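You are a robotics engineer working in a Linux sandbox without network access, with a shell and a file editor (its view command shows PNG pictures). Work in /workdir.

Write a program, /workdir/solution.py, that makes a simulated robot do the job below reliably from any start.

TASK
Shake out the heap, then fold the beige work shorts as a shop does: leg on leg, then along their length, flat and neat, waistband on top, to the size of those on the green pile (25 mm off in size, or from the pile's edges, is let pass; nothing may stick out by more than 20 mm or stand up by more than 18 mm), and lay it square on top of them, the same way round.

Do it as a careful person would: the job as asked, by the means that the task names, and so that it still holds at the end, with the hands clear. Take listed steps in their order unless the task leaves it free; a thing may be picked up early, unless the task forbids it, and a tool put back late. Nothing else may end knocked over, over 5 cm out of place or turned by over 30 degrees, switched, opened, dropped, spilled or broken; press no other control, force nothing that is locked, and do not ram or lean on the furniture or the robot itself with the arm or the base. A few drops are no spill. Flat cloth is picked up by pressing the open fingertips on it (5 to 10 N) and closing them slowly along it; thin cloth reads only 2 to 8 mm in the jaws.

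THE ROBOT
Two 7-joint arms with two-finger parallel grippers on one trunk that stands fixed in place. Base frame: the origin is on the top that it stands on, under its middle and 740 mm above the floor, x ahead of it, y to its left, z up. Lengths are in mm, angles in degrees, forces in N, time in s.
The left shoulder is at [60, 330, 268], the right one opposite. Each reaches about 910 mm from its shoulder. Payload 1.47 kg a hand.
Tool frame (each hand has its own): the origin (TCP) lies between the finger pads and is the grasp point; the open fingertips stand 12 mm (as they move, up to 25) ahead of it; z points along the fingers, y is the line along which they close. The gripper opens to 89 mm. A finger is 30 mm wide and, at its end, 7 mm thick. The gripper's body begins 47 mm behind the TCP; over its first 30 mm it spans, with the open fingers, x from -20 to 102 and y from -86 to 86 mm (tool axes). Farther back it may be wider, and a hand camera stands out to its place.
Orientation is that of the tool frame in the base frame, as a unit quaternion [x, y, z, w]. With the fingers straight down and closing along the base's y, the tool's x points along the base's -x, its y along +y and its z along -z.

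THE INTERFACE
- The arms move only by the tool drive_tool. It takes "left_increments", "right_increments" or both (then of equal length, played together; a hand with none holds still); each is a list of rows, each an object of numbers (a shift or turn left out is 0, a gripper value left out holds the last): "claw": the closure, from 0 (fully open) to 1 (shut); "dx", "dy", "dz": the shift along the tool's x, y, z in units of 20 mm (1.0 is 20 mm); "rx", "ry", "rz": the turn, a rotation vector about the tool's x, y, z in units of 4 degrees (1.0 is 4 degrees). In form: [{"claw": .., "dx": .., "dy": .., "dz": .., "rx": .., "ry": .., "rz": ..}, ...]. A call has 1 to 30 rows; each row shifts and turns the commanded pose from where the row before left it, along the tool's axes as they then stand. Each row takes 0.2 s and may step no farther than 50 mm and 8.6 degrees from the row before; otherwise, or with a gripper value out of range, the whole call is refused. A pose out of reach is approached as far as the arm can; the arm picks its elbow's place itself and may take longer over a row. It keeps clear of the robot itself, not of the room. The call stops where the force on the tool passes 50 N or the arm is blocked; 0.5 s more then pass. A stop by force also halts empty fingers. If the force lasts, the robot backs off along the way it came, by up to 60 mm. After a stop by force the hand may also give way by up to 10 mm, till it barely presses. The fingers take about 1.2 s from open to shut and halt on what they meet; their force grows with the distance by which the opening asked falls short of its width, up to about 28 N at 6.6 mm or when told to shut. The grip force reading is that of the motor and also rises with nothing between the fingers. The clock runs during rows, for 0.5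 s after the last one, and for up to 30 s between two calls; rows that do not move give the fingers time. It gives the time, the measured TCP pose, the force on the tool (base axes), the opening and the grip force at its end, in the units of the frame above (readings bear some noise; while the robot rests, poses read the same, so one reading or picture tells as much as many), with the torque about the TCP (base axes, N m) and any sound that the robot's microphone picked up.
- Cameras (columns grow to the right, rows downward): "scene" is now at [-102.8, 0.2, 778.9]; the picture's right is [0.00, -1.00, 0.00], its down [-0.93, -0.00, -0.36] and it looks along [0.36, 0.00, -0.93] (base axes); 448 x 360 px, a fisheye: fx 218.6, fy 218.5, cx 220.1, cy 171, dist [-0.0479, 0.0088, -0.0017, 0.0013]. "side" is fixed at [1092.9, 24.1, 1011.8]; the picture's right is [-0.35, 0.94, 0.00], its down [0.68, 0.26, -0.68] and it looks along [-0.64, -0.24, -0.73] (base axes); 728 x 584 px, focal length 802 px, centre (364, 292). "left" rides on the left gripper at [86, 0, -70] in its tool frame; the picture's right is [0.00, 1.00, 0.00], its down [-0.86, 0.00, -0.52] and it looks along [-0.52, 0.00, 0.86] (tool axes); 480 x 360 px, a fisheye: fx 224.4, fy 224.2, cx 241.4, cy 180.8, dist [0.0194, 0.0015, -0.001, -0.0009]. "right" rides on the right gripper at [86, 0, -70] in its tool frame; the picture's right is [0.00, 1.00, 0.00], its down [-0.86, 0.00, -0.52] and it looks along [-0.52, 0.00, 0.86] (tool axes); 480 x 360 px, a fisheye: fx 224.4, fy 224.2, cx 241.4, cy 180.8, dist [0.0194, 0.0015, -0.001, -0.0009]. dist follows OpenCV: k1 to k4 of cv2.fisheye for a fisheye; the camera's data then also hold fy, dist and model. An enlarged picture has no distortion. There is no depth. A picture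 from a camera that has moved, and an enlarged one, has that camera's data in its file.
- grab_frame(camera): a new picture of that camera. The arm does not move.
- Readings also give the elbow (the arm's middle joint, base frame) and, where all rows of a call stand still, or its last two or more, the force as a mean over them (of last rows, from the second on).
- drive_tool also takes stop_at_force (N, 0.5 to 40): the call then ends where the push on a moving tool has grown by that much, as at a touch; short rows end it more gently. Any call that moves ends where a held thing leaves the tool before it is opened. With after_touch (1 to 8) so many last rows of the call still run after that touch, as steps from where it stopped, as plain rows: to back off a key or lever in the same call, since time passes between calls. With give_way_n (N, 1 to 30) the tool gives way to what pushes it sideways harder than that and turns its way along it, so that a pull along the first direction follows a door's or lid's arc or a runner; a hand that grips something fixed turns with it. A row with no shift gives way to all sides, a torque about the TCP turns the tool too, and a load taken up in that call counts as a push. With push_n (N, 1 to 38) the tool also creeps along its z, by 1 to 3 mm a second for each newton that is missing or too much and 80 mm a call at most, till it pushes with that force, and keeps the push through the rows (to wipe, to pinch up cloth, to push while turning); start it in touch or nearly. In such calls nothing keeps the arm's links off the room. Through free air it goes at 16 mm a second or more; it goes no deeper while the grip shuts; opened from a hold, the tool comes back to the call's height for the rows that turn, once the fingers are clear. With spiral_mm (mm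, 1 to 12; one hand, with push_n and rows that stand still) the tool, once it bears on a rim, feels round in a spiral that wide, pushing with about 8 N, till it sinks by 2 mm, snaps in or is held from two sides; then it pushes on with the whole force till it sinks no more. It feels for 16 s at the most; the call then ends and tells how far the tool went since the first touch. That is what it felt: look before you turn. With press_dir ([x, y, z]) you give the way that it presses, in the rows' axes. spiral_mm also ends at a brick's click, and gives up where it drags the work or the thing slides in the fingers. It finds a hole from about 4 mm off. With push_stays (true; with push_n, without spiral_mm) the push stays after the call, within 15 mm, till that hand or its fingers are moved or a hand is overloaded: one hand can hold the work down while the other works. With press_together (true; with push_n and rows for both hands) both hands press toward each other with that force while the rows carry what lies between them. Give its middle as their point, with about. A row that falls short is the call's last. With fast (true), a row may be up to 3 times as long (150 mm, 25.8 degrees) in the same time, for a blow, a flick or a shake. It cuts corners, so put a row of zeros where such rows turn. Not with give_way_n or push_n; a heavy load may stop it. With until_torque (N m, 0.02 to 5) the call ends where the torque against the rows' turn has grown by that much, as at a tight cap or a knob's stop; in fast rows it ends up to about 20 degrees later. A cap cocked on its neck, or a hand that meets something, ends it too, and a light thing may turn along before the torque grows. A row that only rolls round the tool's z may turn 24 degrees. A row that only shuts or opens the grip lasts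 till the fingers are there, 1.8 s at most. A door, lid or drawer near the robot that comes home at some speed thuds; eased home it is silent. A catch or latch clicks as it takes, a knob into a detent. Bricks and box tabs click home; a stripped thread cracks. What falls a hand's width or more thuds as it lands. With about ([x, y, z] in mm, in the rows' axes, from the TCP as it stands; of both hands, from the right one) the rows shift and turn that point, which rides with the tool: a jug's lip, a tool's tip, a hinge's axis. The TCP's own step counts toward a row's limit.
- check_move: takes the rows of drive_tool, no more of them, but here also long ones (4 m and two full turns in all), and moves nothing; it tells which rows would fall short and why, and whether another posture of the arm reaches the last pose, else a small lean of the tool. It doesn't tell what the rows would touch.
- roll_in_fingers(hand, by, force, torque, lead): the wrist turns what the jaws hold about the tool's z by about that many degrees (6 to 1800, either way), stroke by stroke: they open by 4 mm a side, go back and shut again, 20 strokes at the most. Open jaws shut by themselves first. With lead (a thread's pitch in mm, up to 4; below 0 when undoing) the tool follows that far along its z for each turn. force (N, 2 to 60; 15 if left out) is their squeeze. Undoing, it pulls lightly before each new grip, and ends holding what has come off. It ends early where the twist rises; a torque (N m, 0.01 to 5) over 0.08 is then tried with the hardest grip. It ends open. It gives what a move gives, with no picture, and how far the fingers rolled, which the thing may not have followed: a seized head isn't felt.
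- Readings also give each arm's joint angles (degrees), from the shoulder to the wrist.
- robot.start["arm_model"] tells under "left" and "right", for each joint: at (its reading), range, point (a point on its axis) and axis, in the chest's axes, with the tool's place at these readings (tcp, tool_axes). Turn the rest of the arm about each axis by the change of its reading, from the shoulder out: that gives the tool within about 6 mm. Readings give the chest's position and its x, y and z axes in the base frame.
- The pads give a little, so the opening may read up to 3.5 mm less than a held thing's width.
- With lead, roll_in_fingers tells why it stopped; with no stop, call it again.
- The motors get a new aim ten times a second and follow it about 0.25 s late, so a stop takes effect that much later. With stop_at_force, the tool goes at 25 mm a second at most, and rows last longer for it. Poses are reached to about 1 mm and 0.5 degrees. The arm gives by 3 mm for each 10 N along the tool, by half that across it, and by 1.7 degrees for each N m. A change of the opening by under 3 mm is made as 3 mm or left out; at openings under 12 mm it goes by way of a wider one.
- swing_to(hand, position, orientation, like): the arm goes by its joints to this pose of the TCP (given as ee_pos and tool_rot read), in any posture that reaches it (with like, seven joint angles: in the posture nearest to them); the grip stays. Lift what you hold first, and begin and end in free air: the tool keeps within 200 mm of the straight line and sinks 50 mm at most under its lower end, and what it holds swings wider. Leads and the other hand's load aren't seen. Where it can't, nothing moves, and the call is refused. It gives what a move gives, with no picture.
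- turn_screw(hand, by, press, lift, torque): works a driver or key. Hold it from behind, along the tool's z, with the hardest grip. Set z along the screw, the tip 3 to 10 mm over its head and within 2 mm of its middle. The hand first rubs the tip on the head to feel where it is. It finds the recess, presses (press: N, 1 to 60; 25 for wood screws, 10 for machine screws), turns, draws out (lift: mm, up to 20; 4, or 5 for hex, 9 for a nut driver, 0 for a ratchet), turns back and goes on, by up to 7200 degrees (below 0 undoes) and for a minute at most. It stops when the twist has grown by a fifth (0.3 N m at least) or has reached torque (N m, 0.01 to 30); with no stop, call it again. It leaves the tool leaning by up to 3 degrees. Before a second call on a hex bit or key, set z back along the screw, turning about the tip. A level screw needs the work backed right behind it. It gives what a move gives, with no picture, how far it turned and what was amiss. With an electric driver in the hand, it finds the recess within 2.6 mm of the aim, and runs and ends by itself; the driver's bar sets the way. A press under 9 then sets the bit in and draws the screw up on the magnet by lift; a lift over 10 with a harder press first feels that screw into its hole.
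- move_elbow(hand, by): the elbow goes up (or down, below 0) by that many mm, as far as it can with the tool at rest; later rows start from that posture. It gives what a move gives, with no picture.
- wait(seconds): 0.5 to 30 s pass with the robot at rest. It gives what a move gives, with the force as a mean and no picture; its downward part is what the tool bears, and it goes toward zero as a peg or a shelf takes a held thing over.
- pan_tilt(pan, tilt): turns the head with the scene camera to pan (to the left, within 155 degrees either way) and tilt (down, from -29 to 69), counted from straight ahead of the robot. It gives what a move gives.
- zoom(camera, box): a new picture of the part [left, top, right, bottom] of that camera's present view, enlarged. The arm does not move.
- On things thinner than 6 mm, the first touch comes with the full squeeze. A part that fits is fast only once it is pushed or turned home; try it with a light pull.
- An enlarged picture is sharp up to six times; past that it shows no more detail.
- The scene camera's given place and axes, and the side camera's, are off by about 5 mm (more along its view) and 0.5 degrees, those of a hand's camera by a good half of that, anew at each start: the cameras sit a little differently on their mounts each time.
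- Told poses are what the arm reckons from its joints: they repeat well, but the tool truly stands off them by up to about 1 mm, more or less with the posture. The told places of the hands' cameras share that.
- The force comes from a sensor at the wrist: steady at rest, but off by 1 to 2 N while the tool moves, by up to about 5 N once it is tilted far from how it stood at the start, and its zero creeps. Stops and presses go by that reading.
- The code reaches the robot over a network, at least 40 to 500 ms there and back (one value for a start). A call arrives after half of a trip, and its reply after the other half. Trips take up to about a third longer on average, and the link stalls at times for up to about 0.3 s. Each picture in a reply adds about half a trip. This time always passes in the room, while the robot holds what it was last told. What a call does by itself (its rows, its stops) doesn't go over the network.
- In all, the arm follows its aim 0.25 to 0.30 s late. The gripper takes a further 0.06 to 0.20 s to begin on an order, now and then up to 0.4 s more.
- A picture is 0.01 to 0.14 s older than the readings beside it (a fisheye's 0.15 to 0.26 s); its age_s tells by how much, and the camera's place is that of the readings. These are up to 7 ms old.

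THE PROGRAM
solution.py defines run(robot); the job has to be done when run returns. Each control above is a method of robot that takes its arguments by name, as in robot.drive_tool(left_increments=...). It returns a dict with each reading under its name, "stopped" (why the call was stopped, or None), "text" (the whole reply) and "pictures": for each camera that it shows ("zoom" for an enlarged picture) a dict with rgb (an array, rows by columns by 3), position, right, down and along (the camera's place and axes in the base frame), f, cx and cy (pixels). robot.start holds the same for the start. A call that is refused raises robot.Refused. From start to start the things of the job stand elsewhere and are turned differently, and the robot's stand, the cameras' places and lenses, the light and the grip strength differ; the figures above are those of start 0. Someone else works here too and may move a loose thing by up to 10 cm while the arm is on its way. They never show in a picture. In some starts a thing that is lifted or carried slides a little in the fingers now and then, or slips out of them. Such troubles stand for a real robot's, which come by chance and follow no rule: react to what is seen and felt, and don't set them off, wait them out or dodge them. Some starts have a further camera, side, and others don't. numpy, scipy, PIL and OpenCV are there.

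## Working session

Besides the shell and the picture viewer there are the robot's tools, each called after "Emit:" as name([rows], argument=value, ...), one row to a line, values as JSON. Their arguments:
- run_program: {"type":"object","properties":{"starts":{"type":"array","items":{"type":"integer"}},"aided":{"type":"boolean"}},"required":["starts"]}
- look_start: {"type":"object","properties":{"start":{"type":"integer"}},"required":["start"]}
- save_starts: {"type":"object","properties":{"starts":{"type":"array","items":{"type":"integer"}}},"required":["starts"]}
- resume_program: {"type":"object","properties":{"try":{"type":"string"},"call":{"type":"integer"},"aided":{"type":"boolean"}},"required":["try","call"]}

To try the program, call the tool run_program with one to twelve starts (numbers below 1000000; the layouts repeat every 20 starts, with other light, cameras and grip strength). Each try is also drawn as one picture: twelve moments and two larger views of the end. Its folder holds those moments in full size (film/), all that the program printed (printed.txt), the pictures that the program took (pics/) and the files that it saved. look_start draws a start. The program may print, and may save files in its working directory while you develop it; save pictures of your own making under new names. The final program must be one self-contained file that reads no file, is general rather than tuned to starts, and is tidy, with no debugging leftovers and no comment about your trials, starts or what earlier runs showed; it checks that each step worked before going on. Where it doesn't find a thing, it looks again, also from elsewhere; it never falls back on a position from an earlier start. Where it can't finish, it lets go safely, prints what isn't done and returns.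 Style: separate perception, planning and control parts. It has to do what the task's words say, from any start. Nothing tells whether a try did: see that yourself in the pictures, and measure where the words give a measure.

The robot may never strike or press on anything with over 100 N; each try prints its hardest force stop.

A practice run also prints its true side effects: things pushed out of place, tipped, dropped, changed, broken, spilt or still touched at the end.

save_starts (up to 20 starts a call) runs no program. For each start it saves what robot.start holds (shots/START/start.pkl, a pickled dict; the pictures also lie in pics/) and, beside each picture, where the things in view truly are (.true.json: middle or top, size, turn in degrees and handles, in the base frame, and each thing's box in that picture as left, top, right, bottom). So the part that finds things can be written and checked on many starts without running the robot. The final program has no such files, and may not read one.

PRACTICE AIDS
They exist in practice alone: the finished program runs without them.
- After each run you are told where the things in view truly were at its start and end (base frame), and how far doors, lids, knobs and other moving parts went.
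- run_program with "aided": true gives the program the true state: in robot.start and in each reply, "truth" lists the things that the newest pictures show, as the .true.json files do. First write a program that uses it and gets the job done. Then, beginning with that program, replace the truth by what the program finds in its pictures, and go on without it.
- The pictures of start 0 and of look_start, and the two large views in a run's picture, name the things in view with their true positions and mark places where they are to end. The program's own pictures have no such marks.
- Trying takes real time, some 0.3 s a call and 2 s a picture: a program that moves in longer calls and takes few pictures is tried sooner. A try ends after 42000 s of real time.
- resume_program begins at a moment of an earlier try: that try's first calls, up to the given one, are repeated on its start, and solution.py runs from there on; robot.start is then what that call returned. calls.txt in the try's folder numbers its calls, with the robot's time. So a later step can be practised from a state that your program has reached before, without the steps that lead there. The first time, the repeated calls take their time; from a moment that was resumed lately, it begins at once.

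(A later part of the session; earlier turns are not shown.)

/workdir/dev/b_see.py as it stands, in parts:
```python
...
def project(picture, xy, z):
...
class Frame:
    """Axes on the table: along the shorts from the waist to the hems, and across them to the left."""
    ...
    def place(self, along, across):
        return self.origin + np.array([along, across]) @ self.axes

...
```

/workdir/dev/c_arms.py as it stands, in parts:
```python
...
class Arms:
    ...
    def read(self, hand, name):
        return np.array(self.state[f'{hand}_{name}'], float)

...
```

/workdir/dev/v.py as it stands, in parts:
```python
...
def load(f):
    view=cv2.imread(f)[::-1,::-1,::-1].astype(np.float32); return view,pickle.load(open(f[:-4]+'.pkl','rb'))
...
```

Emit:
resume_program(try="031_start7", call=147, aided=true)

```text
start 7: the program crashed; ended at 329 s after 32 calls; force stops 1, the hardest at 59 N; side effects: work shorts is still touched; picture: runs/032_start7/film.png
truly, at the start (base frame, mm): beige work shorts middle [451.0, -267.0, 30.0], its own corners (two of the hem, then the upper outer ends) [[499.0, -255.0, 1.0], [451.0, -154.0, 1.0], [335.0, -181.0, 4.0], [369.0, -320.0, 3.0]], the middle of its top edge [397.0, -201.0, 1.0], 19% lying open
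truly, at the end (base frame, mm): beige work shorts middle [496.0, 372.0, 42.0], its own corners (two of the hem, then the upper outer ends) [[436.0, 543.0, 34.0], [399.0, 531.0, 39.0], [370.0, 431.0, 39.0], [367.0, 399.0, 49.0]], the middle of its top edge [371.0, 248.0, 34.0], 31% lying open; folded green shorts middle [475.0, 388.0, 24.0], turned 93.0 degrees; folded green shorts middle [482.0, 389.0, 8.0], turned 90.0 degrees; duster middle [216.0, 554.0, 19.0], its own corners [[298.0, 500.0, 4.0], [230.0, 561.0, 1.0], [246.0, 603.0, 25.0], [134.0, 445.0, 2.0]], 28% lying open
Traceback (most recent call last):
  File "solution.py", line 1165, in run
    try: _run(robot)
         ~~~~^^^^^^^
  File "solution.py", line 1189, in _run
    pats(row[::1 if j%2==0 else -1])
    ~~~~^^^^^^^^^^^^^^^^^^^^^^^^^^^^
  File "solution.py", line 1183, in pats
    a.move({'left':[P(xy,h) for xy in row[k:k+3] for h in (62,z,z,z,62)]},step=45,planned=True)
    ~~~~~~^^^^^^^^^^^^^^^^^^^^^^^^^^^^^^^^^^^^^^^^^^^^^^^^^^^^^^^^^^^^^^^^^^^^^^^^^^^^^^^^^^^^^
  File "solution.py", line 564, in move
    raise Setback(stopped)
<run_path>.Setback: stopped in row 4 (left hand): the force on the tool passed its limit at 59 N (the readings are from after the stop); the commanded pose is now the measured one
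```

```bash
cd /workdir; cut -c1-120 runs/032_start7/log.txt | tail -48; python3 - <<'E'
import cv2,pickle,numpy as np,sys
exec(open('/workdir/dev/v.py').read().split("if __name__")[0])
p=pickle.load(open('runs/032_start7/side1.pkl','rb')); im=np.ascontiguousarray(p['rgb'][...,::-1]); print(im.shape,p['position'],p['along'])
i=pickle.load(open('/workdir/runs/031_start7/view06.pkl','rb')); F=Frame(*i['frame'])
for z,c in ((32,(0,255,0)),(50,(255,255,0)),(66,(0,0,255))):
    uv=project(p,np.array([F.place(a,10) for a in np.linspace(0,274,30)]),z)
    for q in uv: cv2.circle(im,tuple(int(k) for k in q),1,c,-1)
cv2.imwrite('tmp/m.png',im[::-1,::-1] if p['down'][2]>0 else im)
E
```

```text
t=272.3 r=1624 swing L[330, 470, 400, 0, 0, 0] F[-0.5 -0.2 -0.3] w0.0 g20 m147 R[251, -335, 850, 0, 70, 0] F[-0.5 -0.3  
t=275.8 r=1627 swing L[330, 470, 400, 0, 0, 0] F[ 0.2 -0.2 -0.2] w0.0 g20 m148 R[480, 1, 190, -90, 0, 55] F[-0.1 -0.4 -0
t=277.2 r=1628 drive L[330, 470, 400, 0, 0, 0] F[ 0.  -0.1 -0.3] w0.0 g20 m148 R[480, 1, 190, -90, 0, 55] F[ 0.  -0.4 -0
t=278.2 r=1629 drive L[330, 470, 400, 0, 0, 0] F[ 0.   0.  -0.2] w0.0 g20 m148 R[481, 1, 130, -90, 0, 55] F[-0.3 -0.5 -0
SIDE
   own [[433, 544, 33], [395, 531, 33], [368, 434, 39], [359, 399, 49]] neck [368.0, 248.0, 34.0] open 0.31 top 68.0 cor
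t=279.6 r=1631 drive L[330, 470, 400, 0, 0, 0] F[ 0.2 -0.1 -0.3] w0.0 g21 m148 R[479, 1, 221, -90, 0, 55] F[ 0.3 -0.5 -0
t=282.4 r=1634 swing L[330, 470, 400, 0, 0, 0] F[ 0.  -0.1 -0.1] w0.0 g21 m148 R[250, -335, 850, 0, 70, 0] F[-0.5 -0.5  
t=284.2 r=1636 swing L[585, 262, 199, 1, 0, 0] F[-0.2  0.2 -0.3] w0.0 g20 m139 R[250, -335, 850, 0, 70, 0] F[-0.3 -0.6  
t=285.7 r=1637 drive L[586, 263, 200, 1, 0, 0] F[-0.1  0.1  0. ] w20.0 g0 m139 R[250, -334, 850, 0, 70, 0] F[-0.5 -0.6  
ROW 258
t=286.9 r=1638 drive L[594, 258, 97, 1, 0, 0] F[-0.2  0.1  0. ] w20.0 g0 m144 R[250, -334, 850, 0, 70, 0] F[-0.4 -0.5  0
t=290.9 r=1676 drive L[591, 369, 94, 1, 0, 0] F[-0.1 -0.2 -0.4] w20.0 g0 m144 R[250, -334, 850, 0, 70, 0] F[-0.3 -0.6  1
t=293.9 r=1706 drive L[591, 480, 94, 1, 0, 0] F[-0.4 -0.2 -0.5] w20.0 g0 m146 R[250, -334, 850, 0, 70, 0] F[-0.4 -0.3  1
TOP 67.0
ROW 232
t=294.9 r=1710 drive L[564, 478, 98, 1, 0, 0] F[-0.4  0.  -0.2] w20.0 g0 m142 R[250, -334, 850, 0, 70, 0] F[-0.5 -0.1  1
t=299.0 r=1753 drive L[566, 369, 94, 1, 0, 0] F[-0.1 -0.3  0.1] w20.0 g0 m141 R[250, -334, 850, 0, 70, 0] F[-0.3 -0.4  1
t=302.2 r=1787 drive L[568, 257, 95, 1, 0, 0] F[0.  0.1 0.3] w20.0 g0 m142 R[250, -334, 850, 0, 70, 0] F[-0.5  0.   1.1]
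TOP 64.0
ROW 204
t=303.2 r=1789 drive L[539, 257, 97, 1, 0, 0] F[-0.7 -0.1  0. ] w20.0 g0 m139 R[250, -334, 850, 0, 70, 0] F[-0.3 -0.4  1
t=307.4 r=1830 drive L[538, 366, 94, 1, 0, 0] F[-0.1 -0.1 -0.2] w20.0 g0 m139 R[250, -334, 850, 0, 70, 0] F[-0.4 -0.6  1
t=310.5 r=1855 drive L[536, 474, 93, 1, 0, 0] F[-0.2 -0.2 -0.1] w20.0 g0 m140 R[250, -334, 850, 0, 70, 0] F[-0.4 -0.2  1
TOP 63.0
ROW 176
t=311.4 r=1857 drive L[508, 464, 97, 1, 0, 0] F[-0.2  0.2 -0.3] w20.0 g0 m137 R[250, -334, 850, 0, 70, 0] F[-0.1 -0.2  1
t=315.5 r=1895 drive L[510, 360, 95, 1, 0, 0] F[ 0.   0.1 -0.3] w20.0 g0 m137 R[250, -334, 850, 0, 70, 0] F[-0.5 -0.1  1
t=318.7 r=1922 drive L[512, 256, 93, 1, 0, 0] F[-0.2 -0.4 -0.3] w20.0 g0 m137 R[250, -334, 850, 0, 70, 0] F[-0.5 -0.4  0
TOP 64.0
ROW 146
t=319.6 r=1924 drive L[481, 256, 96, 1, 0, 0] F[ 0.1  0.1 -0.2] w20.0 g0 m136 R[250, -334, 850, 0, 70, 0] F[-0.3 -0.4  0
t=323.7 r=1962 drive L[480, 355, 94, 1, 0, 0] F[-0.1 -0.1 -0.3] w20.0 g0 m136 R[250, -334, 850, 0, 70, 0] F[-0.6 -0.4  1
t=326.9 r=1992 drive L[479, 453, 94, 1, 0, 0] F[ 0.3 -0.4 -0.5] w20.0 g0 m135 R[250, -334, 850, 0, 70, 0] F[-0.5 -0.6  0
TOP 64.0
ROW 116
t=327.9 r=1994 drive L[448, 437, 98, 1, 0, 0] F[-1.   0.  -0.4] w20.0 g0 m135 R[250, -334, 850, 0, 70, 0] F[-0.5 -0.5  1
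t=329.1 r=2002 drive L[452, 438, 66, 1, 0, 0] F[-0.5  0.7  5.4] w20.0 g0 m135 R[250, -334, 850, 0, 70, 0] F[-0.7 -0.6  1
(480, 480, 3) [ 481.2 -105.5   98.9] [-0.0028  0.9979 -0.066 ]
```

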